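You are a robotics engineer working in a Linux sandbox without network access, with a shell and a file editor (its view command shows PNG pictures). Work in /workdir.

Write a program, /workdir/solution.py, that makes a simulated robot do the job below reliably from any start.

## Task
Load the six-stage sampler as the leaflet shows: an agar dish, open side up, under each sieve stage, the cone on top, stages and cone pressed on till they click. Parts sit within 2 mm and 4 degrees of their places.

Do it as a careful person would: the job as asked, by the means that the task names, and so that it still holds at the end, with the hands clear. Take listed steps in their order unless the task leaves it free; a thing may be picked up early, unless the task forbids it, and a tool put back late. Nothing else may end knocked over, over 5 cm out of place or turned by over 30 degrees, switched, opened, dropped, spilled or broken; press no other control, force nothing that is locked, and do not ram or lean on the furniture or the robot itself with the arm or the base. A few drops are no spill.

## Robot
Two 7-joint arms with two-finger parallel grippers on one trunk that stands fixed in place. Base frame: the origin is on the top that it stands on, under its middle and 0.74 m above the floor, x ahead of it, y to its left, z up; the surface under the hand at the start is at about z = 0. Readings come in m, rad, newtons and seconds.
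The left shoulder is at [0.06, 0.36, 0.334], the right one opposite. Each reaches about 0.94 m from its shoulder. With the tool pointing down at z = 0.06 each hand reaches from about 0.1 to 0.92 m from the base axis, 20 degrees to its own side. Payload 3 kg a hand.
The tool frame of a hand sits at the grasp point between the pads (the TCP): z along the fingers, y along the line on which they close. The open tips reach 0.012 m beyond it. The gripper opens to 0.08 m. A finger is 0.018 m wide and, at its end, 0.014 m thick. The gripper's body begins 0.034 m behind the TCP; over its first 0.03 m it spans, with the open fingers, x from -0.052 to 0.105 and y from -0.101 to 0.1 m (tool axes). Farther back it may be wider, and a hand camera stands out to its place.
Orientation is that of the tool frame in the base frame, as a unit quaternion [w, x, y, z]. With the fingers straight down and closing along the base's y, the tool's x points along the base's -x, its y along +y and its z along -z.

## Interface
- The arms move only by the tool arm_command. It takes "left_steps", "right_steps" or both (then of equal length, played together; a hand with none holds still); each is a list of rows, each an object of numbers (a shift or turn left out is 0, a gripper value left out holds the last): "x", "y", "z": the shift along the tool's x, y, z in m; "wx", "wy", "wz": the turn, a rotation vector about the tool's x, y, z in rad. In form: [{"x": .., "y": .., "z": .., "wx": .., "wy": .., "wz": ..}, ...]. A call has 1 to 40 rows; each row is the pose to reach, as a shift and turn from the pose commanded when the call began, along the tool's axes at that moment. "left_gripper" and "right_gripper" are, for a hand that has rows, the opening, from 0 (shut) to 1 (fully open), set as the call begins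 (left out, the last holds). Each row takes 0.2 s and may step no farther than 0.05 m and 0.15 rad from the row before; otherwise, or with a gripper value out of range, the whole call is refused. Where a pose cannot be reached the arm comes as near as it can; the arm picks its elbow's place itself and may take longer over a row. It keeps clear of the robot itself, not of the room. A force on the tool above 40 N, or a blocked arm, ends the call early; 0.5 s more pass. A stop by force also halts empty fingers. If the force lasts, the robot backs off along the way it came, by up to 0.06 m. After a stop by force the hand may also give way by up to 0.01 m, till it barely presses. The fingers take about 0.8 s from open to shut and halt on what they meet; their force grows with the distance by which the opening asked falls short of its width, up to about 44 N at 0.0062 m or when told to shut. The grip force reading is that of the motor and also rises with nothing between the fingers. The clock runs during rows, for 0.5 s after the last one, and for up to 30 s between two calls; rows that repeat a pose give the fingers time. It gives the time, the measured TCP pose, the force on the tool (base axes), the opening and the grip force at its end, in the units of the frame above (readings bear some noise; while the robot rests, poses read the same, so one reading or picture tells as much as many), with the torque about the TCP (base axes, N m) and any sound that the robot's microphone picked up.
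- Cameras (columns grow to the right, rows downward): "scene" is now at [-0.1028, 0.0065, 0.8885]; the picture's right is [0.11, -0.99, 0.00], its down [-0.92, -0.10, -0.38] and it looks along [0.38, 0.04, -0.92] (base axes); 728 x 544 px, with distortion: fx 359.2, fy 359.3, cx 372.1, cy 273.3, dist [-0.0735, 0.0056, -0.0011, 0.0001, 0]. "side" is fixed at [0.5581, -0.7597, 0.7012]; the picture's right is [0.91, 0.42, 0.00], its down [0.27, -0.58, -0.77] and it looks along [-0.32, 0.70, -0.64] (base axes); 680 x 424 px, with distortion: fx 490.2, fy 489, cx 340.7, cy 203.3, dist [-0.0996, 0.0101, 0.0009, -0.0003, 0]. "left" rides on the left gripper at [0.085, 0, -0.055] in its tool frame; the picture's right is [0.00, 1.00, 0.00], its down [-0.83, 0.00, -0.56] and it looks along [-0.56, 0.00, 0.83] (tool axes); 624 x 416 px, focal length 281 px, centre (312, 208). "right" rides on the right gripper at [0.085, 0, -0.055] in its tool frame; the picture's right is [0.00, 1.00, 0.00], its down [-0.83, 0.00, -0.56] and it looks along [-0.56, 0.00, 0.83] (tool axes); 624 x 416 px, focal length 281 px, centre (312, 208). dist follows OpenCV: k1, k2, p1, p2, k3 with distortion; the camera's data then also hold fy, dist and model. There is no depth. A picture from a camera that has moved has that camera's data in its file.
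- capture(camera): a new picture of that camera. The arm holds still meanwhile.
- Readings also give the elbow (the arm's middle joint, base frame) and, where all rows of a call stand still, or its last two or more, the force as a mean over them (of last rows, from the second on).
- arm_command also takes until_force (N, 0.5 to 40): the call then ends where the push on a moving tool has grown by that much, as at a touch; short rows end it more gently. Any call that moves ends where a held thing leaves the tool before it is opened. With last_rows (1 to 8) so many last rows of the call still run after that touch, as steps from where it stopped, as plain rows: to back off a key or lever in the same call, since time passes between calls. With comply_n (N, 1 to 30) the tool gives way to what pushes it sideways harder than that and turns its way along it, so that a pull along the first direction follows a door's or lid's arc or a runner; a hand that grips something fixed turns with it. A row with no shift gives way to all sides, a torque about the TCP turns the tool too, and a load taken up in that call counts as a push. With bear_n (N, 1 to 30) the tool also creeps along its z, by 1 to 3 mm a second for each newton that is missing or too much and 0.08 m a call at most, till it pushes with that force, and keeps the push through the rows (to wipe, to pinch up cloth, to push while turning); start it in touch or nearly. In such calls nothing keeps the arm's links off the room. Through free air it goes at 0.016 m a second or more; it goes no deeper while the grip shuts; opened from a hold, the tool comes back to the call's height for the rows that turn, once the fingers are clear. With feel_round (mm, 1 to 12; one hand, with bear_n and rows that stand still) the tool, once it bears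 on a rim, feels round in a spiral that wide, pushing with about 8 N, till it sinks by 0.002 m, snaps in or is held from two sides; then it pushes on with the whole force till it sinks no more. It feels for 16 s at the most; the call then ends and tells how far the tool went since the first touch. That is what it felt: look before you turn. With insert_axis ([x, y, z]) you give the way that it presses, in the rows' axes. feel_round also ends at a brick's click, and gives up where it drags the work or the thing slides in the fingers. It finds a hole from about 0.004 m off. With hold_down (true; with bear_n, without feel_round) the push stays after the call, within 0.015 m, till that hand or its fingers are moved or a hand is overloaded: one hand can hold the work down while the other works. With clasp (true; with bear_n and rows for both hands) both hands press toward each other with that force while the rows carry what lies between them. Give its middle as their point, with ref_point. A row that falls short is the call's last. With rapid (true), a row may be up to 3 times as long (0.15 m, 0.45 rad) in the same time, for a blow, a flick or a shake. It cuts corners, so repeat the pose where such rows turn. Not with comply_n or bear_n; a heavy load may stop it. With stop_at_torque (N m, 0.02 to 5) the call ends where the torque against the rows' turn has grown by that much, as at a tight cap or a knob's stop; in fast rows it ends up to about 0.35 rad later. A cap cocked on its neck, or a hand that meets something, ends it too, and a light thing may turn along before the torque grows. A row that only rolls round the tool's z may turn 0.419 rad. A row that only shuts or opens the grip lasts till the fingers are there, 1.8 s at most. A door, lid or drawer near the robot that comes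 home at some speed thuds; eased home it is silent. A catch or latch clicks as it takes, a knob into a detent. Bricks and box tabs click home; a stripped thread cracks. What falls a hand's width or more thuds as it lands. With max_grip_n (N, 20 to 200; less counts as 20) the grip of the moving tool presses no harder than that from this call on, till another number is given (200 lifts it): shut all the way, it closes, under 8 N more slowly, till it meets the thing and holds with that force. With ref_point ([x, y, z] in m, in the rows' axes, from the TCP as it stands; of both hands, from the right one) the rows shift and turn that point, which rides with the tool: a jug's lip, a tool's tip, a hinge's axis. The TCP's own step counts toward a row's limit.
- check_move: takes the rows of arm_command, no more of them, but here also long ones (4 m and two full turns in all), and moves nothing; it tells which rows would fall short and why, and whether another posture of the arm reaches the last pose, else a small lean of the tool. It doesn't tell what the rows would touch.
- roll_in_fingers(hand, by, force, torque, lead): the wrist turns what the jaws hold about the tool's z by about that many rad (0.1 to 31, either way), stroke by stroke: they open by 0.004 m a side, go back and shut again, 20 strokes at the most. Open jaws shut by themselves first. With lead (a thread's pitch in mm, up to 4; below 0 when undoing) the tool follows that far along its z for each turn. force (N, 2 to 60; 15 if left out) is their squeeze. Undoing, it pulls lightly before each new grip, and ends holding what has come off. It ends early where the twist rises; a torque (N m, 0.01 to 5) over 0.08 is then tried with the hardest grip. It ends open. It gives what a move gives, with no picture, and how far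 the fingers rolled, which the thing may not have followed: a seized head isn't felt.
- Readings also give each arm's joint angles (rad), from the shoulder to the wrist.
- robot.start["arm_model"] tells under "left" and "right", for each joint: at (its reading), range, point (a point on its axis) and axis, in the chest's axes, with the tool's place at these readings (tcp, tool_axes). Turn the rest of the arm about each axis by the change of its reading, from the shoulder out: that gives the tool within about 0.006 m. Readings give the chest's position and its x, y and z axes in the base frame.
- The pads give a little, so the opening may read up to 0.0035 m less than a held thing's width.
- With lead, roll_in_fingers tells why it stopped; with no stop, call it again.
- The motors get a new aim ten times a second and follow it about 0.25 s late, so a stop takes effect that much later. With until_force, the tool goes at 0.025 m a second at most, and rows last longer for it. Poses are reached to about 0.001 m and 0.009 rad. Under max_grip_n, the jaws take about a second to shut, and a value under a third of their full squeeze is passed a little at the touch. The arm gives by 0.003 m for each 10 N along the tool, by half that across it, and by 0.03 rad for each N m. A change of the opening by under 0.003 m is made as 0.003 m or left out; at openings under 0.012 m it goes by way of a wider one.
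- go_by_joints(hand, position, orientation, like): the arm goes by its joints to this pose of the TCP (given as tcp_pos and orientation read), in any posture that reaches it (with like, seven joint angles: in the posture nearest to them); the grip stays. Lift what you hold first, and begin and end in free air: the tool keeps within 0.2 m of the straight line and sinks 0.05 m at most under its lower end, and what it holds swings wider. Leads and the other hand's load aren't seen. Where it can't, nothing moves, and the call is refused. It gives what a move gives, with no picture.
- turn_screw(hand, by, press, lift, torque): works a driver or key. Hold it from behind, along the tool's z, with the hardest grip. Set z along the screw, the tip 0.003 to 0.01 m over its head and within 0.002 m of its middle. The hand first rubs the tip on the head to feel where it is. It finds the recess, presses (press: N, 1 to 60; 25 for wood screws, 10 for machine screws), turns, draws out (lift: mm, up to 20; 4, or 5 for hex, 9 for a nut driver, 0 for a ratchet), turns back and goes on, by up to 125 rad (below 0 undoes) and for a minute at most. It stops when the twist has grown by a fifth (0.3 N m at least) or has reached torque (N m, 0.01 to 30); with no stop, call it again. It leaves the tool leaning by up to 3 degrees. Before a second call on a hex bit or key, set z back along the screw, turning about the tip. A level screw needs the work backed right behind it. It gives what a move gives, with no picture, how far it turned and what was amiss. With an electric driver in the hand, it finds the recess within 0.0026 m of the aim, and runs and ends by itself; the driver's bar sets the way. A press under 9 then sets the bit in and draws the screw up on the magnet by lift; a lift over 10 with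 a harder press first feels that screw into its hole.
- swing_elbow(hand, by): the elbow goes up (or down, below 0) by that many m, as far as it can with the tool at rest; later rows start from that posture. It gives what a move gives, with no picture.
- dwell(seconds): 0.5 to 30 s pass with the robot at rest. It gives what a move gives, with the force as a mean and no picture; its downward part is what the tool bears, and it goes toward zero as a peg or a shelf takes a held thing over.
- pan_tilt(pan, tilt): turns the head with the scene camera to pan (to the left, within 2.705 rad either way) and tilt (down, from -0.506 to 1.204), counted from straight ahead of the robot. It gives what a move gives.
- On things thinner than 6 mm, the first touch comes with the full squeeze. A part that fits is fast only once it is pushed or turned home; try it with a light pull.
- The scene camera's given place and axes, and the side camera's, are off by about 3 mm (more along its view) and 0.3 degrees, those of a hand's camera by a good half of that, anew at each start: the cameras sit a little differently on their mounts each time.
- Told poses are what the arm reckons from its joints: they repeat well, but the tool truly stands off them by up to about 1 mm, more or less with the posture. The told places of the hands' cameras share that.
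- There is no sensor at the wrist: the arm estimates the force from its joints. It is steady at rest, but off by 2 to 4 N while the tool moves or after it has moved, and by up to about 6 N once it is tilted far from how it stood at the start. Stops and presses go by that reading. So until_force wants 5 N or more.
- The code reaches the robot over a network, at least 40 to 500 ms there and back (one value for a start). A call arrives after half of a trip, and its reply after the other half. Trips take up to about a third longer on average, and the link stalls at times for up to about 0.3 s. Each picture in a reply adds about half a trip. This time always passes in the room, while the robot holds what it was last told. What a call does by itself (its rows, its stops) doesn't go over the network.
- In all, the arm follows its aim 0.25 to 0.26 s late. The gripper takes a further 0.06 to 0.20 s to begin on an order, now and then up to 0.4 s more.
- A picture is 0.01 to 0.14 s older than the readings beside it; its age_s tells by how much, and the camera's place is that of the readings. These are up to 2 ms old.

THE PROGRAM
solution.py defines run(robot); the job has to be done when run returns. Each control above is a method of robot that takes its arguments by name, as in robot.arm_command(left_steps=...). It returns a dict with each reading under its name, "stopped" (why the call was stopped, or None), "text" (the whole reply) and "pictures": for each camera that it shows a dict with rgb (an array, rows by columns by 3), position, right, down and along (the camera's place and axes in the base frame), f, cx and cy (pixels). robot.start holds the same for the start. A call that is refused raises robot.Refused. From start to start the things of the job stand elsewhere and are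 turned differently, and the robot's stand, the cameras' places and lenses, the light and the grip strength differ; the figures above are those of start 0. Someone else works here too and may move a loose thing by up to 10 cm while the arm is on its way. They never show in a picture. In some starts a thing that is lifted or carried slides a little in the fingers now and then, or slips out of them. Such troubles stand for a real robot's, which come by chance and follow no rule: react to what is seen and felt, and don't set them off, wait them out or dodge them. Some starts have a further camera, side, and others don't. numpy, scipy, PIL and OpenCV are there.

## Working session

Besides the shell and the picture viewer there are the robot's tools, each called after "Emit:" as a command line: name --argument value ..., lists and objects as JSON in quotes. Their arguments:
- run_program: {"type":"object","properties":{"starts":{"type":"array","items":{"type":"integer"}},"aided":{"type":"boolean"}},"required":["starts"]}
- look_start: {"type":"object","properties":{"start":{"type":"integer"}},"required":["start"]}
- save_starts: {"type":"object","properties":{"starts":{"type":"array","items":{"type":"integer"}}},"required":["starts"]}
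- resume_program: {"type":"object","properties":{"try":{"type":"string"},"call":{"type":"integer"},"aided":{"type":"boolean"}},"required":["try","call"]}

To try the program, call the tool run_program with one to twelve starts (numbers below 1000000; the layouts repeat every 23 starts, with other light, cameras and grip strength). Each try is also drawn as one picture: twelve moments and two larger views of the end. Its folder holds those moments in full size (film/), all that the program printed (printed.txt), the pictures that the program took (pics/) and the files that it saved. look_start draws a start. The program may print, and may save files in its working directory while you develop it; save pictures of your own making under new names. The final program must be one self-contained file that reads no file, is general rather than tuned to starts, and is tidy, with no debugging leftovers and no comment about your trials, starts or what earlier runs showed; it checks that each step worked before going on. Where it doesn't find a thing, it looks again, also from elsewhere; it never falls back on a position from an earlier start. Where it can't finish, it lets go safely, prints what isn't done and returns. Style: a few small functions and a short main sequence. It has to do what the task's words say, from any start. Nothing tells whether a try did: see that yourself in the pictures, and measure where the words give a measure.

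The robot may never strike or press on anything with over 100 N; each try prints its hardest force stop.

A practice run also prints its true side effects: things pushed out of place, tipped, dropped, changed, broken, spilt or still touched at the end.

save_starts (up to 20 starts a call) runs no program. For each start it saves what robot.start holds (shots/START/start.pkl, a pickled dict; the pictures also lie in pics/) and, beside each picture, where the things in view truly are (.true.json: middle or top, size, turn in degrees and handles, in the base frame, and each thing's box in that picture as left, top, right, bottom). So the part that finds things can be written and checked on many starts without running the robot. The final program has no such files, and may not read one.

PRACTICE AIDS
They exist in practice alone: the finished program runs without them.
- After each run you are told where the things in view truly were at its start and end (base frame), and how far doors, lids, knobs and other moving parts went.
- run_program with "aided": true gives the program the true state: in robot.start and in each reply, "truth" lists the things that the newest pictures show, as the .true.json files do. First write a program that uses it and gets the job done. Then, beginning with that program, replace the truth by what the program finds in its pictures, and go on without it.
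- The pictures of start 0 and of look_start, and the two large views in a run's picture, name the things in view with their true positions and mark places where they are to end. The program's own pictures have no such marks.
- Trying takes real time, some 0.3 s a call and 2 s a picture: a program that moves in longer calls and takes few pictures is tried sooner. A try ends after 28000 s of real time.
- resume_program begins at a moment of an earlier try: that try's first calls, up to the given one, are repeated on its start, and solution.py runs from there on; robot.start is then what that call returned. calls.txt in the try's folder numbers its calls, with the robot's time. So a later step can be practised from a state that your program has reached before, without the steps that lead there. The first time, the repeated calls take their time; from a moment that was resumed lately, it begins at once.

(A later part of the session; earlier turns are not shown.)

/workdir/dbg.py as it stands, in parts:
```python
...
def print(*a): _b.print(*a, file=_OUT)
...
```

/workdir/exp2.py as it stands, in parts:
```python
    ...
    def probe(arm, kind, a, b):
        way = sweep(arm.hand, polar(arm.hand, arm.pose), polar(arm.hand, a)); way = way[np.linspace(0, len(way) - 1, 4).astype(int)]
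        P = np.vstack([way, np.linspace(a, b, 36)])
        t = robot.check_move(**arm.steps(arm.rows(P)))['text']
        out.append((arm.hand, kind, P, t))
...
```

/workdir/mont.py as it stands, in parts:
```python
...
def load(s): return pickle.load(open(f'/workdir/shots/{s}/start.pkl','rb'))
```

```bash
cd /workdir && sed -n 400,800p sol.py; cat dbg.py
```

```text
        way, turn = np.linalg.norm((b - a)[:3] * [max(a[1], b[1]), 1, 1]), np.hypot((b - a)[[0, 3]].sum(), (b - a)[4])
        steps.extend(np.linspace(a, b, int(np.ceil(max(way / 0.035, turn / 0.12))) + 1)[1:])
    swing, reach, height, twist, lean = np.transpose(steps or corners[-1:])
    return np.c_[SHOULDER[hand][:2] + reach[:, None] * heading(swing)[:, :2], height, swing + twist, lean]


def routes(hand, start, goal, opening, obstacles, load=0.0):
    """Ways from start to goal: first those that pass well clear, short and low ones foremost, then the tight ones."""
    a, b = polar(hand, start), polar(hand, goal)
    random = np.random.default_rng(0)
    detours = [[np.r_[end[:2], max(end[2], level), end[3:]] for end in (a, b)] for level in (0, 0.12, 0.18, 0.25, 0.32, 0.42)]
    for width in np.linspace(0, 1, 120):
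        first, last = [a, b] + width * random.uniform(-1, 1, (2, 1)) * [1, 0, 0, 0, 0]
        progress = np.sort(random.uniform(-0.3, 1.3, (2, 5)).clip(0, 1), 0)
        aside = width * random.uniform([0, -0.03, 0, -0.4, -0.2], [0, 0.1, 0.12, 0.4, 0.2], (2, 5))
        detours.append([first, *(first + progress * (last - first) + aside), last])
    ways = sorted((sweep(hand, a, *detour, b) for detour in detours), key=lambda way: np.sum(1 + 500 * load * way[:, 2]))
    at_ends, tight = clearance(hand, np.array([start, goal]), opening, obstacles, load), []
    for way in ways:
        gap = clearance(hand, way, opening, obstacles, load)
        if gap > 0.9 * (at_ends if at_ends > 0 else 0.02):
            yield way
        elif gap > 0:
            tight.append((gap, way))
    yield from (way for _, way in sorted(tight, key=lambda entry: -entry[0]))


# ---------------------------------------------------------------- the arms

class Arm:
    """One arm with its gripper and camera."""

    def __init__(self, robot, hand):
        self.robot, self.hand, self.reply = robot, hand, robot.start
        self.mount = np.zeros(3)  # how far the camera sits from its told place, in the tool's frame
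        self.axis = None  # where this arm finds the sampler's axis
        self.sounds = []
        self.bumps = []  # poses that something kept the hand from

    def reads(self, name):
        return np.array(self.reply[f"{self.hand}_{name}"])

    @property
    def tool(self):
        return Rotation.from_quat(np.roll(self.reads("orientation"), -1)).as_matrix()

    @property
    def pose(self):
        place, tool = self.reads("tcp_pos"), self.tool
        twist = np.arctan2(-tool[0, 1], tool[1, 1]) - bearing(self.hand, place)
        return np.r_[place, bearing(self.hand, place) + (twist + np.pi) % (2 * np.pi) - np.pi, np.arctan2(tool[2, 0], -tool[2, 2])]

    def rows(self, poses):
        shifts = (poses[:, :3] - self.reads("tcp_pos")) @ self.tool
        return np.c_[shifts, Rotation.from_matrix(self.tool.T @ tool_axes(poses)).as_rotvec()]

    def steps(self, rows):
        return {f"{self.hand}_steps": [dict(zip(("x", "y", "z", "wx", "wy", "wz"), map(float, row))) for row in rows]}

    def command(self, rows, **options):
        try:
            self.reply = self.robot.arm_command(**self.steps(rows), **options)
        except self.robot.Refused as why:
            raise Setback(f"a move was refused ({why})") from why
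        self.sounds += str(self.reply.get("heard") or "").replace(",", " ").split()

    def can_follow(self, poses):
        some = poses[np.unique(np.linspace(0, len(poses) - 1, 38).round().astype(int).tolist() + [poses[:, 2].argmin()])]
        return "fall short" not in self.robot.check_move(**self.steps(self.rows(some)))["text"]

    def follow(self, poses, **options):
        for leg in np.array_split(poses, len(poses) // 36 + 1):
            self.command(self.rows(leg), **options)
            if self.reply["stopped"] or np.linalg.norm((self.pose - leg[-1])[:3]) > 0.012:
                raise Setback(f"the {self.hand} arm did not arrive ({self.reply['stopped'] or 'out of reach'})")

    def move(self, pose, **options):
        self.follow(sweep(self.hand, polar(self.hand, self.pose), polar(self.hand, pose)), **options)

    def lower(self, pose):
        """Go down to the pose or to the first touch; gives the height that is left."""
        self.command(self.rows(np.linspace(self.pose, pose, 6)[1:]), until_force=7)
        return self.pose[2] - pose[2]

    def settle(self, pose):
        """Move there unless something is in the way, and work off what the arm misses it by."""
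        for _ in range(5):
            if np.linalg.norm((self.pose - pose) * [1, 1, 0.4, 0, 0.03]) > 0.0005:
                self.move(pose, until_force=9)

    def travel(self, goal, obstacles, load=0.0):
        for way in islice(routes(self.hand, self.pose, goal, self.reads("opening"), obstacles, load), 12):
            if self.can_follow(way):
                return self.follow(way)
        raise Setback(f"the {self.hand} arm has no clear way")

    def bumped_near(self, pose):
        return sum(np.exp(-np.linalg.norm((pose - bump) * [30, 30, 0, 3, 3])) for bump in self.bumps)

    def holds(self, shape):
        return abs(self.reads("opening") - shape.grip) < 0.006

    def raise_elbow(self):
        """The elbow drifts aside as the arm swings; there the arm is jerky, and not where the plans take it to be."""
        if abs(self.reads("joint angles")[2]) > 0.2:
            with suppress(self.robot.Refused):
                self.reply = self.robot.go_by_joints(hand=self.hand, position=self.reads("tcp_pos").tolist(),
                                                     orientation=self.reads("orientation").tolist(),
                                                     like=joint_angles(self.hand, self.pose).tolist())

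    def grip(self, opening, **options):
        self.command(np.zeros((1, 3)), **{f"{self.hand}_gripper": min(1.0, opening / 0.08)}, **options)

    def look(self):
        return View(self.robot.capture(camera=self.hand)["pictures"][self.hand], self.tool @ self.mount)


# ---------------------------------------------------------------- the job

def look_round(robot, arms, lookouts=1):
    """Views from the head and from so many high places of each hand; the hands end at the first of these."""
    views = []
    for arm in arms:
        for lookout in LOOKOUTS[arm.hand][lookouts - 1::-1]:
            if np.linalg.norm(arm.pose - lookout) > 0.05:
                arm.move(lookout, **{f"{arm.hand}_gripper": 1.0})
            views.append(arm.look())
    return views + [View(robot.capture(camera="scene")["pictures"]["scene"])]


def withdraw(arm, obstacles):
    """Back to the lookout, if need be by way of straight up."""
    try:
        arm.travel(LOOKOUTS[arm.hand][0], obstacles)
    except Setback:
        arm.command(arm.rows(lifted(arm.pose, np.linspace(0.02, 0.1, 5))), until_force=12)
        arm.travel(LOOKOUTS[arm.hand][0], obstacles)


def calibrate(arm, bench):
    """Sight the base's hole from several sides: the lines of sight meet only if the camera's place is right."""
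    hole, obstacles, poses = bench.axis + BASE_SEAT * UP, bench.obstacles(), []
    for lean, height in ((0, 0.05), (0.3, 0.1), (0.6, 0.05)):
        around = sorted((pose for cost, pose in stations(arm.hand, hole, Hold(lean, 0, height), 0.08, obstacles) if cost < 0.32),
                        key=lambda pose: pose[3], reverse=lean == 0.3)
        poses += around[:1] + around[-1:]
    left, right = [0.05 * np.eye(5)[:3]], [np.zeros(3)]
    for pose in poses:
        with suppress(Setback):
            arm.travel(pose, obstacles)
            view = arm.look()
            hole = centre(view, BASE_HOLE, hole, 0.012)
            across = np.eye(3) - np.outer(unit(hole - view.eye), unit(hole - view.eye))
            left.append(across @ np.c_[-arm.tool, np.eye(3)[:, :2]])
            right.append(across @ (view.eye - BASE_SEAT * UP))
    withdraw(arm, obstacles)
    solution = np.linalg.lstsq(np.vstack(left), np.hstack(right), rcond=None)[0]
    if len(left) < 3 or abs(np.vstack(left) @ solution - np.hstack(right)).max() > 0.0015:
        raise Setback("the views of the sampler's base disagree")
    arm.mount, arm.axis = solution[:3], np.r_[solution[3:], 0]


def find_sampler(robot, arms):
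    """Find the sampler and let each arm measure it from close by."""
    robot.pan_tilt(pan=0.15, tilt=1.15)
    for arm in arms:
        arm.move(np.r_[arm.pose[0] - 0.03, arm.pose[1], 0.45, arm.pose[3:]])
        arm.move(LOOKOUTS[arm.hand][0])
    for lookouts in (1, 2, 3):
        bench = Bench(look_round(robot, arms, lookouts), 0)
        with suppress(Setback):
            for arm in arms:
                if arm.axis is None:
                    calibrate(arm, bench)
            axis = (arms[0].axis + arms[1].axis) / 2
            return axis, [piece + axis - bench.axis for piece in bench.sampler[1]]
    raise Setback("the sampler's base was not found")


def plan_move(arms, bench, part, target=None, without=()):
    """How an arm can bring the part to a place on the bench or, with no target, onto the sampler; None if neither can."""
    shape, options = SHAPES[part.name], []
    opening, load = jaws(shape, bench.margin), shape.height + 0.016
    obstacles, towerless = bench.obstacles([part, *without]), bench.obstacles([part, *without], tower=False)
    for arm in arms:
        place = arm.axis + bench.seat_height * UP if target is None else target
        stretch = 3 * max(0, distance(arm.hand, part.foot) - 0.5)
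        for hold in (fresh_hold(shape, lean) for lean in LEANS):
            takes = stations(arm.hand, part.foot, hold, opening, obstacles if part.foot[2] < BASE_SEAT else towerless)
            puts = stations(arm.hand, place, hold, opening, towerless if target is None else obstacles) if takes else []
            options += [(cost + put_cost + hold.lean + stretch + 12 * arm.bumped_near(take), arm, take, put, place)
                        for cost, take in takes for put_cost, put in puts[:8:3]]
    failed = []
    for _, arm, take, put, place in sorted(options, key=lambda option: option[0]):
        traits = np.array([SIDE[arm.hand], take[3], 2 * take[4], put[3] / 2])
        if any(np.linalg.norm(traits - other) < 0.28 for other in failed):
            continue
        there = next(routes(arm.hand, arm.pose, lifted(take, HOVER), opening, obstacles), None)
        if there is not None and arm.can_follow(np.vstack([there, take])):
            for onward in islice(routes(arm.hand, there[-1], lifted(put, HOVER), opening, obstacles, load), 2):
                if arm.can_follow(np.vstack([there, onward, put])):
                    return Plan(arm, part, take, place, put[3])
        failed.append(traits)
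    return None


def plan_room(arms, bench, part):
    """A move that frees the part: a neighbour out of the way, or else the part itself to a roomier place."""
    near = sorted(bench.parts, key=lambda other: np.linalg.norm(other.foot - part.foot))
    count = next((k for k in range(2, 7) if plan_move(arms, bench, part, without=near[1:k])), 1)
    plans = (plan_move(arms, bench, other, place) for other in reversed(near[:count])
             for place in bench.free_places(other.foot, part.foot)[:9:3])
    return next(filter(None, plans), None)


def plan_anyhow(arms, bench, parts):
    """A move that loads or frees one of the parts, with as much room to spare as can be had."""
    for bench.margin, planner, part in product(MARGINS, (plan_move, plan_room), parts):
        plan = planner(arms, bench, part)
        if plan:
            return plan
    raise Setback("it is out of reach" if parts else "it is nowhere to be seen standing upright")


def pick(arm, bench, part, pose):
    """Look at the part from close by and close the fingers on it."""
    shape = SHAPES[part.name]
    arm.grip(jaws(shape, bench.margin))
    arm.travel(lifted(pose, HOVER), bench.obstacles([part]))
    view = arm.look()
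    if not any(np.linalg.norm((foot - part.foot)[:2]) < 0.014 for _, foot in view.spots(part.name, part.foot[2])):
        raise Setback("it is not where it was looked for")
    pose = holding(centre(view, shape.edges, part.foot, 0.014), pose[3], fresh_hold(shape, pose[4]))
    try:
        arm.move(lifted(pose, 0.04))
        arm.settle(pose)
    except Setback:
        arm.bumps.append(pose)
        raise
    arm.grip(0, max_grip_n=shape.squeeze)
    if not arm.holds(shape):
        raise Setback("the fingers did not close on it")


def seen_hold(arm, shape, hold):
    """How the part sits in the fingers now: as before, unless it clearly has slid."""
    if not arm.holds(shape):
        raise Setback("it left the fingers")
    view, pose = arm.look(), arm.pose
    ahead, side = heading(pose[3]), heading(pose[3] + np.pi / 2)
    foot = pose[:3] - hold.ahead * ahead - hold.height * UP
    freedom = np.array([[*ahead, 0, 0, 0], [*UP, 0, 0, 0], [*np.cross(side, foot - pose[:3]), *side]])
    unmoved = fit(view, shape.edges, foot, freedom * [[0.0012], [0.0015], [0.02]])[2]
    foot, turn, contrast = fit(view, shape.edges, foot, freedom * [[0.01], [0.012], [0.3]])
    if contrast < 1.06 * unmoved:
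        return hold
    hand = Rotation.from_rotvec(-turn).apply(pose[:3] - foot)
    return Hold(pose[4] - turn @ side, hand @ ahead, hand[2])


def seat(arm, shape, place, yaw, hold):
    """Lower the held part into its seat; where it catches on the rim, look again and try a little to and fro."""
    for offset in (0, 0, 0.0015, -0.0015, 0.003, -0.003):
        hold = seen_hold(arm, shape, hold)
        pose = holding(place + offset * heading(yaw), yaw, hold)
        with suppress(Setback):
            arm.settle(lifted(pose, 0.009))
            if arm.lower(lifted(pose, 0.0005)) < 0.0036 and arm.holds(shape):
                return
        arm.move(lifted(pose, 0.04))
    raise Setback("it keeps catching on the rim")


def press(arm, idle):
    """Push straight down with more than any click takes and ease off again, giving way to side forces."""
    depth = arm.pose[2] - 0.006
    for goal, sign in ((PRESS, 1), (4, -1)):
        for _ in range(16):
            force = arm.reads("wrist_force") - idle
            if sign * (goal - force[2]) < 0 or (sign > 0 and arm.pose[2] < depth):
                break
            step = np.r_[0.00013 * force[:2], -sign * np.clip(0.0003 * abs(goal - force[2]), 0.001, 0.0025)]
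            arm.command(np.outer([0.5, 1], step @ arm.tool))
        arm.command(np.zeros((2, 3)))


def fasten(arm, idle):
    """Press till the part has clicked, and again if a joint of the tower sprang open last."""
    for _ in range(3):
        press(arm, idle)
        if [sound for sound in arm.sounds if sound in ("snap", "pop")][-1:] == ["snap"]:
            return
    raise Setback("it did not click")


def let_go(arm, shape):
    arm.grip(max(arm.reads("opening"), shape.grip) + 0.011)
    arm.move(lifted(arm.pose, HOVER))


def set_down(arm, shape, place, yaw, hold, obstacles):
    """Stand the held part on the bench."""
    arm.travel(lifted(holding(place, yaw, hold), HOVER), obstacles, shape.height + 0.016)
    pose = holding(place, yaw, seen_hold(arm, shape, hold))
    arm.move(lifted(pose, 0.02))
    arm.lower(pose)


def put_on(arm, shape, place, yaw, hold, obstacles):
    """Put the held part on the sampler."""
    arm.travel(lifted(holding(place, yaw, hold), HOVER), obstacles, shape.height + 0.016)
    arm.sounds.clear()
    idle = arm.reads("wrist_force")
    seat(arm, shape, place, yaw, hold)
    if shape is not DISH:
        fasten(arm, idle)


def carry_out(plan, bench):
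    """Make the move; whatever comes of it, the hand ends empty at its lookout."""
    arm, part, take, target, yaw = plan
    shape, obstacles = SHAPES[part.name], bench.obstacles([part])
    hold = fresh_hold(shape, take[4])
    try:
        pick(arm, bench, part, take)
        try:
            arm.move(lifted(arm.pose, HOVER))
            (set_down if target[2] < BASE_SEAT else put_on)(arm, shape, target, yaw, hold, obstacles)
        except Setback as why:
            arm.command(np.zeros((2, 3)))
            if not arm.holds(shape):
                raise Lost("it left the fingers") from why
            arm.move(lifted(arm.pose, 0.03))
            set_down(arm, shape, part.foot, take[3], hold, obstacles)
            raise
    finally:
        let_go(arm, shape)
        view = arm.look()
        withdraw(arm, obstacles)
    if shape is DISH and np.linalg.norm(centre(view, DISH.edges, target, 0.008) - target) > 0.0035:
        raise Lost("it does not lie in its place")


def next_move(robot, arms, sampler, loaded, on_tower):
    """Look and plan; where that gives no easy move, look from more places and try harder. Gives the plan and the bench."""
    for lookouts in (1, 3):
        bench = Bench(look_round(robot, arms, lookouts), loaded, sampler)
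        parts = [Part(ORDER[loaded], bench.axis + (bench.seat_height + 0.002) * UP)] * on_tower
        parts += sorted((part for part in bench.parts if part.name == ORDER[loaded]),
                        key=lambda part: np.linalg.norm(part.foot - bench.axis))
        for plan in filter(None, (plan_move(arms, bench, part) for part in parts)):
            return plan, bench
    return plan_anyhow(arms, bench, parts), bench


def load_next(robot, arms, sampler, loaded):
    """Bring the next part of the leaflet onto the sampler. A part that got away is first looked for on the tower."""
    on_tower = False
    for _ in range(14):
        plan, bench = next_move(robot, arms, sampler, loaded, on_tower)
        try:
            carry_out(plan, bench)
            if plan.target[2] >= BASE_SEAT:
                return
        except Setback as why:
            print(f"Another try with the {plan.part.name} part: {why}.")
            on_tower = isinstance(why, Lost)
    raise Setback("it failed too often")


def run(robot):
    arms, loaded = [Arm(robot, hand) for hand in SIDE], 0
    try:
        sampler = find_sampler(robot, arms)
        for loaded in range(len(ORDER)):
            load_next(robot, arms, sampler, loaded)
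        print("The sampler is loaded.")
    except Setback as why:
        print(f"Not loaded: {', '.join(ORDER[loaded:])}; {why}.")


# ================= development only
import pickle as _pk
_LOG = []
np.set_printoptions(precision=2, suppress=True, linewidth=200)
_fit, _run = fit, run
_S = {}
def fit(view, edges, foot, freedom, *a, **k):
    r = _fit(view, edges, foot, freedom, *a, **k)
    import sys
    f = sys._getframe(1); who = f.f_code.co_name
    if who == 'centre': who = f.f_back.f_code.co_name
    if who not in ('find_parts',):
        t = view.picture.get('truth'); e = ''
        if t and who != 'calibrate':
            t = min(t, key=lambda t: np.linalg.norm(np.array(t['centre']) - r[0] - [0, 0, t['size'][2] / 2]) + 0.02 * (abs(t['size'][2] - max(x[1] for x in edges)) > 0.007))
            e = f"true-fit {(np.array([*t['centre'][:2], t['foot_top_z'][0]]) - r[0]) * 1000} tilt {t['tilt']}"
        print(f"  fit {who} pic{view.picture.get('n')} d{(r[0] - foot) * 1000} turn {np.degrees(np.linalg.norm(r[1])):.1f} sc {r[2]:.2f} {e}")
        p = {k: v for k, v in view.picture.items() if k != 'rgb'}
        _LOG.append(dict(who=who, pic=p, png=cv2.imencode('.png', view.picture['rgb'])[1], eye=view.eye, edges=edges, foot=foot, freedom=freedom, out=r))
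    return r
class _Spy:
    def __init__(s, r): s.r = r; s.n = 0
    def __getattr__(s, k):
        f = getattr(s.r, k)
        if k in ('start', 'Refused'): return f
        def g(**a):
            rep = f(**a); s.n += 1
            if k == 'capture':
                for p in rep['pictures'].values(): p['truth'] = rep.get('truth'); p['n'] = s.n
            if k == 'check_move' and 'short' in rep['text']: print('  check', rep['text'][:130])
            if k == 'arm_command':
                h = 'left' if 'left_steps' in a else 'right'; F = np.array(rep[h + '_wrist_force'])
                if rep['stopped'] or rep.get('heard') or np.linalg.norm(F) > 7 or a.get(h + '_gripper') == 0:
                    print(f"  c{s.n} t{rep['time_s']} {h} {np.array(rep[h + '_tcp_pos']) * 1000} F{F} o{rep[h + '_opening']} q3 {rep[h + '_joint angles'][2]}", rep['stopped'] or '', rep.get('heard') or '')
            return rep
        return g
def _wrap(name, show):
    f = globals()[name]
    def g(*a, **k):
        try: r = f(*a, **k)
        except Setback as e: print('!!', name, e); raise
        t = show(a, r)
        if t: print(name, t)
        return r
    globals()[name] = g
_wrap('calibrate', lambda a, r: f"{a[0].hand} mount {a[0].mount * 1000} axis {a[0].axis * 1000}")
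_wrap('plan_move', lambda a, r: f"{a[2].name} {a[2].foot * 1000} " + (f"{r.arm.hand} twist {r.take[3] - bearing(r.arm.hand, r.take):.2f} lean {r.take[4]} to {r.target * 1000}" if r else 'NONE'))
_wrap('seen_hold', lambda a, r: r is not a[2] and f"SLID {(np.array(r) - a[2]) * [57.3, 1000, 1000]}")
_wrap('plan_room', lambda a, r: f"for {a[2].name}: {r and r.part.name}")
def run(robot):
    try:
        _run(_Spy(robot))
        T = {tuple(t['centre']): t for c in ('scene', 'left', 'right') for t in robot.capture(camera=c).get('truth') or []}.values()
        P = [t for t in T if t['name'][-4:] in ('tage', 'cone', 'dish')]
        print('END', [(t['name'][-4], round((t['foot_top_z'][0] - .034) * 1000 + 12) % 24 - 12, t['tilt']) for t in P if t['tilt'] > 1 or round((t['foot_top_z'][0] - .034) * 1000) % 24], len(P), P and np.ptp([t['centre'][:2] for t in P], axis=0) * 1000)
    finally: _pk.dump(_LOG, open('fits.pkl', 'wb'))
import builtins as _b, io as _io
_OUT = _io.StringIO()
def print(*a): _b.print(*a, file=_OUT)
_run2 = run
def run(robot):
    try: _run2(robot)
    finally:
        t = _OUT.getvalue(); open('log.txt', 'w').write(t)
        _b.print('\n'.join(l[:150] for l in t.splitlines() if not l.startswith(('  ', 'plan_move', 'calibrate', '!!')))[-700:])
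```

```bash
cd /workdir && cat exp2.py; cat kin.py; cat ed.py; cat a9.py; cat t.py; cat off.py; python3 -c "
import pickle,re
P=pickle.load(open('runs/017_start2/probe.pkl','rb'))
print(len(P))
for p in P[:400:25]: print(p[0],p[1],p[3][:300])
"
```

```text
import pickle, re
np.set_printoptions(precision=2, suppress=True, linewidth=200)
def run(robot):
    L, R = arms = [Arm(robot, hand) for hand in SIDE]
    rng = np.random.default_rng(0); out = []
    def q(a, t): print(t, a.hand, a.reads('joint angles'), a.reply['time_s'])
    for arm in arms:
        arm.move(np.r_[arm.pose[0] - 0.03, arm.pose[1], 0.45, arm.pose[3:]])
        arm.move(LOOKOUTS[arm.hand][0]); q(arm, 'look')
        arm.raise_elbow(); q(arm, 'up'); arm.grip(0.065)
    def probe(arm, kind, a, b):
        way = sweep(arm.hand, polar(arm.hand, arm.pose), polar(arm.hand, a)); way = way[np.linspace(0, len(way) - 1, 4).astype(int)]
        P = np.vstack([way, np.linspace(a, b, 36)])
        t = robot.check_move(**arm.steps(arm.rows(P)))['text']
        out.append((arm.hand, kind, P, t))
    def at(hand, p, twist, lean): return np.r_[p, bearing(hand, p) + twist, lean]
    def foot(beta, d, z): return SHOULDER['left'] * [1, 1, 0] + d * heading(beta) + z * UP
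    def mast(arm, lo, hi, n):
        while n:
            beta, z, lean, tw = rng.uniform(lo, hi), rng.choice([0.025, 0.08, 0.2]), rng.choice([0.15, 0.3, 0.6, 0.92]), rng.uniform(-1.5, 1.5)
            a = at(arm.hand, 0.28 * heading(beta) + z * UP, tw, lean); b = np.r_[0.04 * heading(beta) + z * UP, a[3:]]
            if clearance(arm.hand, a[None], 0.065, Obstacles(KDTree(np.vstack(BODY)), 0)) > 0.019: probe(arm, 'mast', a, b); n -= 1
    for beta in (0.3, -0.5, -1.1):
        L.move(at('left', foot(beta, 0.3, 0.2), 0, 0.6)); q(L, 'swung')
        if beta == -0.5:
            L.reply = robot.swing_elbow(hand='left', by=0.1); q(L, 'swing')
        L.raise_elbow(); q(L, 'up')
        for k in range(60):
            be, z, lean, tw = beta + rng.uniform(-0.5, 0.4), rng.choice([0.03, 0.06, 0.1]), rng.choice([0.45, 0.6, 0.72, 0.82, 0.92]), rng.uniform(-1, 1.3) * rng.random()
            probe(L, 'own', at('left', foot(be, 0.25 if be > -1 else 0.18, z), tw, lean), at('left', foot(be, 0.08, z), tw, lean))
    mast(L, -0.6, 1.0, 120)
    L.move(at('left', foot(0.0, 0.4, 0.45), 0, 0.6)); L.raise_elbow()
    L.move(at('left', foot(1.7, 0.45, 0.45), 0, 0.6)); L.raise_elbow(); q(L, 'aside')
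    R.move(at('right', np.array([0.25, 0.1, 0.2]), 0, 0.3)); R.raise_elbow(); q(R, 'up')
    mast(R, -0.8, 0.9, 120)
    for k in range(200):
        be, z, lean, tw = rng.uniform(-1.4, -0.2), rng.choice([0.02, 0.08]), rng.choice([-0.2, 0, 0.15, 0.3, 0.6]), rng.uniform(-1.9, 2.8)
        probe(R, 'other', at('right', foot(be, 0.26, z), tw, lean), at('right', foot(be, 0.08, z), tw, lean))
    for k in range(80):
        y, z, lean, tw = rng.uniform(0.08, 0.22), rng.choice([0.02, 0.08]), rng.choice([0, 0.3, 0.6, 0.9]), rng.uniform(-1.9, 1)
        probe(R, 'between', at('right', np.array([0.24, y, z]), tw, lean), at('right', np.array([-0.02, y, z]), tw, lean))
    pickle.dump(out, open('probe.pkl', 'wb'))
import numpy as np
UP = np.array([0., 0., 1.])
SIDE = {"left": 1, "right": -1}
UPPER, FORE, CRANK, WRIST, TOOL = 0.316, 0.384, 0.0825, 0.088, 0.207
LIMITS = np.array([[-2.862, 2.862], [-1.727, 1.727], [-2.862, 2.862], [0.105, 3.036], [-2.862, 2.862], [-0.575, 3.124], [-3.647, 2.076]])
def shoulder(hand): return np.array([0.06, 0.36 * SIDE[hand], 0.334])
def signs(hand): return np.array([-SIDE[hand], 1] * 3 + [-SIDE[hand]])
def unit(v): return v / (np.linalg.norm(v, axis=-1, keepdims=True) + 1e-12)
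def dot(a, b): return np.sum(a * b, -1, keepdims=True)
def spin(v, axis, angle): return v * np.cos(angle) + np.cross(axis, v) * np.sin(angle)
def chain(hand, q):
    q = np.atleast_2d(q) * signs(hand)
    a = [np.tile([0., 1., 0.], (len(q), 1)), np.tile(UP, (len(q), 1))]
    for i in range(7):
        a.append(spin(a[-2], a[-1], q[:, i:i + 1]))
    elbow = shoulder(hand) + UPPER * a[3] + CRANK * np.cross(a[4], a[3])
    wrist = elbow - CRANK * np.cross(a[4], a[5]) + FORE * a[5]
    tcp = wrist + WRIST * np.cross(a[7], a[6]) + TOOL * a[7]
    return a, elbow, wrist, tcp, np.stack([np.cross(a[8], a[7]), a[8], a[7]], -1)
def postures(hand, tcp, R, n=72):
    psi = np.tile(np.linspace(0, 2 * np.pi, n, endpoint=False), 4)[:, None]
    bend, flip = np.repeat([[1, 1], [1, -1], [-1, 1], [-1, -1]], n, 0).T[:, :, None]
    x, y, z = R.T
    out = np.cos(psi) * x + np.sin(psi) * y
    span = tcp - TOOL * z - WRIST * out - shoulder(hand)
    length, upper, fore = np.sqrt(dot(span, span)), np.hypot(UPPER, CRANK), np.hypot(FORE, CRANK)
    with np.errstate(invalid="ignore"):
        opening = np.arccos((fore**2 + length**2 - upper**2) / (2 * fore * length)) + np.arctan2(CRANK, FORE)
        angle = np.arctan2(dot(span, z), dot(span, out)) + bend * np.arccos(length * np.cos(opening) / np.hypot(dot(span, z), dot(span, out)))
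    a5 = np.cos(angle) * out + np.sin(angle) * z
    a4 = unit(np.cross(span, a5))
    a3 = spin(unit(span - FORE * a5 + CRANK * np.cross(a4, a5)), a4, -np.arctan2(CRANK, UPPER))
    a = [np.array([0., 1., 0.]), UP, flip * unit(np.cross(UP, a3)), a3, a4, a5, np.cross(out, z), z, y]
    q = np.hstack([np.arctan2(dot(np.cross(a[i], a[i + 2]), a[i + 1]), dot(a[i], a[i + 2])) for i in range(7)]) * signs(hand)
    q[:, 6] -= 2 * np.pi * (q[:, 6] > LIMITS[6, 1])
    return q[np.all((q > LIMITS[:, 0] + 0.02) & (q < LIMITS[:, 1] - 0.02), 1)]
def balls(hand, q):
    a, E, W, T, R = chain(hand, q)
    S = shoulder(hand) + 0 * E; s = -SIDE[hand]; x, y, z = R[..., 0], R[..., 1], R[..., 2]
    G = {}
    G['sh'] = [(S + k * a[2], .062) for k in (-.065, 0, .065)] + [(S - .07 * UP - s * .03 * a[2], .06)]
    G['up'] = [(S + k * a[3] + s * j * a[2], .058) for k, j in ((.07, .035), (.14, 0), (.2, 0), (.25, 0))]
    G['el'] = [(E + k * a[4], .06) for k in (-.05, .05)]
    G['fo'] = [(W - k * a[5], .057) for k in (.31, .26, .21)] + [(W - k * a[5] + s * j * a[6], .045) for k, j in ((.15, .06), (.1, .08), (.05, .085))]
    G['wr'] = [(W + s * j * a[6], .053) for j in (.07, .0)] + [(T - k * z, .047) for k in (.245, .19, .14)]
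    G['ha'] = [(T - .068 * z + j * y, .036) for j in (-.07, -.035, 0, .035, .07)] + [(T - .06 * z + .088 * x, .022), (T - .075 * z + .055 * x, .015), (T - .055 * z - .035 * x, .027)] + [(T + j * y - k * z, .014) for j in (-.045, .045) for k in (0, .02)]
    return {k: (np.stack([c for c, r in v], 1), np.array([r for c, r in v])) for k, v in G.items()}
def fixed():
    B = []
    for s in (1, -1):
        B += [([.06, .36 * s, h], r) for h, r in ((.02, .075), (.08, .068), (.14, .058), (.2, .058))] + [([-.015, .36 * s, .03], .08), ([.04, .36 * s, .0], .09)]
    B += [([0, 0, .02], .05)] + [([k, 0, .09], .032) for k in (-.09, -.045, 0, .025, .05)] + [([-.2 * h, 0, .1 + h], .028) for h in np.arange(.04, .8, .04)]
    return np.array([c for c, r in B]), np.array([r for c, r in B])
def sub(*pairs, f='/workdir/sol.py'):
    s=open(f).read()
    for a,b in zip(pairs[::2],pairs[1::2]):
        assert s.count(a)==1,(s.count(a),a)
        s=s.replace(a,b)
    open(f,'w').write(s)
def between(a,b,new,f='/workdir/sol.py'):
    s=open(f).read(); assert s.count(a)==1,(s.count(a),a); i=s.index(a); j=s.index(b,i+len(a)) if b else len(s)
    open(f,'w').write(s[:i]+new+s[j:])
from a3 import *
exec(open('t.py').read().split('for s in')[0])
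b=B[0]
b.seat_height=BASE_SEAT+PITCH*4; b.tower=column(b.axis,STAGE.radius,b.seat_height+DISH.height)
for a in arms: a.axis=b.axis
for x in np.arange(-0.03,0.22,0.03):
    s=''
    for y in np.arange(0.06,0.55,0.03):
        p=Part('red',np.array([x,y,0])); b.parts=[p]; c='-'
        if distance('left',p.foot)<0.115 or np.hypot(x,y)<0.08: s+='   '; continue
        for k,b.margin in enumerate(MARGINS[::3]):
            r=plan_move(arms,b,p)
            if r: c=r.arm.hand[0]+str(k); break
        s+=f'{c:3}'
    print(f'{x:5.2f}',s,flush=True)
from off import *
import sys
B=pickle.load(open('/tmp/benches.pkl','rb'))
class A:
    def __init__(s,h): s.hand=h; s.pose=LOOKOUTS[h][0]
    def can_follow(s,p): return True
    def bumped_near(s,p): return 0
arms=[A('left'),A('right')]
for s in [int(a) for a in sys.argv[1:]] or range(23):
    b=B[s]; line=''; t0=time.time()
    for a in arms: a.axis=b.axis
    for k,name in enumerate(ORDER):
      b.seat_height=BASE_SEAT+PITCH*(k//2); b.tower=column(b.axis,STAGE.radius,b.seat_height+DISH.height)
      for it in range(5):
        ps=sorted((p for p in b.parts if p.name==name),key=lambda p:np.linalg.norm(p.foot-b.axis))
        b.margin=MARGINS[0]
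        try: r=plan_anyhow(arms,b,ps)
        except Setback: r=None
        p=r.part if r else ps[0]
        if r:
            g=b.margin+clearance(r.arm.hand,r.take[None],jaws(SHAPES[p.name],b.margin),b.obstacles([p]))
            line+=f' {r.arm.hand[0]}{r.take[4]*10:.0f}'+(f'(g{g*1000:.0f})' if g<0.005 else '')
        else: line+=f' NONE[{name} {p.foot[:2]}]'
        b.parts=[q for q in b.parts if q is not p]
        if not r or r.target[2]>0.02: break
        b.parts.append(Part(p.name,r.target)); line+=f'[{p.name} {p.foot[:2]}->{r.target[:2]}]'
    print(s,line,round(time.time()-t0))
from data import survey, things, load, topview, mont, save, pickle
from sol import *
import sol, time
np.set_printoptions(precision=2,suppress=True,linewidth=200)
def truth(s):
    return [({'dish':'dish','cone':'cone','tage':'stage'}[t['name'][-4:]],np.array([*t['centre'][:2],t['foot_top_z'][0]])) for t in things(s) if t['name'][-4:] in ('dish','cone','tage')]
if __name__=='__main__':
  B=pickle.load(open('bases.pkl','rb')); out={}
  for s in range(23):
    t0=time.time(); V=[View(p) for p in survey(s)]; b=Bench(V,0); T=truth(s); out[s]=b
    e=sorted((round(1000*min(np.linalg.norm(p.foot-c) for k,c in T if k==('stage' if p.name in STAGES else p.name))),p.name) for p in b.parts)
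    tr=[np.array(t['centre'][:2]) for t in things(s) if t['name']=='dish tray']; lf=[np.array(t['centre'][:2]) for t in things(s) if t['name']=='leaflet']
    print(s,len(b.parts),e[6][0],e[-2:],'axis',((b.axis[:2]-B[s][:2])*1000).round(),'tray',[((GRID[b.tray>0].mean(0)[:2]-c)*1000).round() for c in tr],'leaf',((b.fixtures[-len(LEAFLET[0]):].mean(0)[:2]-lf[0])*1000).round(),round(time.time()-t0,1))
  pickle.dump(out,open('/tmp/benches.pkl','wb'))
700
left own left hand would fall short: row 33, 34, 35, 36, 37, 38, 39, 40 (row 33: joint 4 at its end (1 is at the shoulder); short by 0.006 m and 0.0 rad; no clear posture reaches the last pose from here)
left own left hand would fall short: row 28, 29, 30, 31, 32, 33, 34, 35, 36, 37, 38, 39, 40 (row 28: the arm would meet the robot's body; short by 0.005 m and 0.0 rad; no clear posture reaches the last pose from here)
left own left hand would fall short: row 23, 24, 25, 26, 27, 28, 29, 30, 31, 32, 33, 34, 35, 36, 37, 38, 39, 40 (row 23: the arm would meet the robot's body; short by 0.006 m and 0.0 rad; no clear posture reaches the last pose from here)
left own left hand would fall short: row 28, 29, 30, 31, 32, 33, 34, 35, 36, 37, 38, 39, 40 (row 28: joint 4 at its end (1 is at the shoulder); short by 0.007 m and 0.0 rad; no clear posture reaches the last pose from here)
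left own left hand would fall short: row 34, 35, 36, 37, 38, 39, 40 (row 34: the arm would meet the robot's body; short by 0.005 m and 0.0 rad; no clear posture reaches the last pose from here)
left own left hand would fall short: row 26, 27, 28, 29, 30, 31, 32, 33, 34, 35, 36, 37, 38, 39, 40 (row 26: the arm would meet the robot's body; short by 0.005 m and 0.0 rad; no clear posture reaches the last pose from here)
left own left hand would fall short: row 25, 26, 27, 28, 29, 30, 31, 32, 33, 34, 35, 36, 37, 38, 39, 40 (row 25: the arm would meet the robot's body; short by 0.006 m and 0.0 rad; no clear posture reaches the last pose from here)
left own left hand would fall short: row 22, 23, 24, 25, 26, 27, 28, 29, 30, 31, 32, 33, 34, 35, 36, 37, 38, 39, 40 (row 22: the arm would meet the robot's body; short by 0.007 m and 0.0 rad; no clear posture reaches the last pose from here)
left mast left hand would fall short: row 39, 40 (row 39: the arm would meet the robot's body; short by 0.007 m and 0.0 rad; no clear posture reaches the last pose from here)
left mast every row is in reach
left mast left hand would fall short: row 38, 39, 40 (row 38: the arm would meet the robot's body; short by 0.005 m and 0.0 rad; no clear posture reaches the last pose from here; it does with the tool turned by [-0.297, 0.087, 0.419] rad about the base axes)
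left mast every row is in reach
right mast right hand would fall short: row 33, 34, 35, 36, 37, 38, 39, 40 (row 33: the arm would meet the robot's body; short by 0.007 m and 0.0 rad; no clear posture reaches the last pose from here; it does with the tool turned by [-0.297, 0.436, 0.0] rad about the base axes)
right mast right hand would fall short: row 34, 35, 36, 37, 38, 39, 40 (row 34: the arm would meet the robot's body; short by 0.007 m and 0.0 rad; no clear posture reaches the last pose from here)
right mast every row is in reach
right mast right hand would fall short: row 23, 24, 25, 26, 27, 28, 29, 30, 31, 32, 33, 34, 35, 36, 37, 38, 39, 40 (row 23: the arm would meet the robot's body; short by 0.005 m and 0.0 rad; no clear posture reaches the last pose from here)
```

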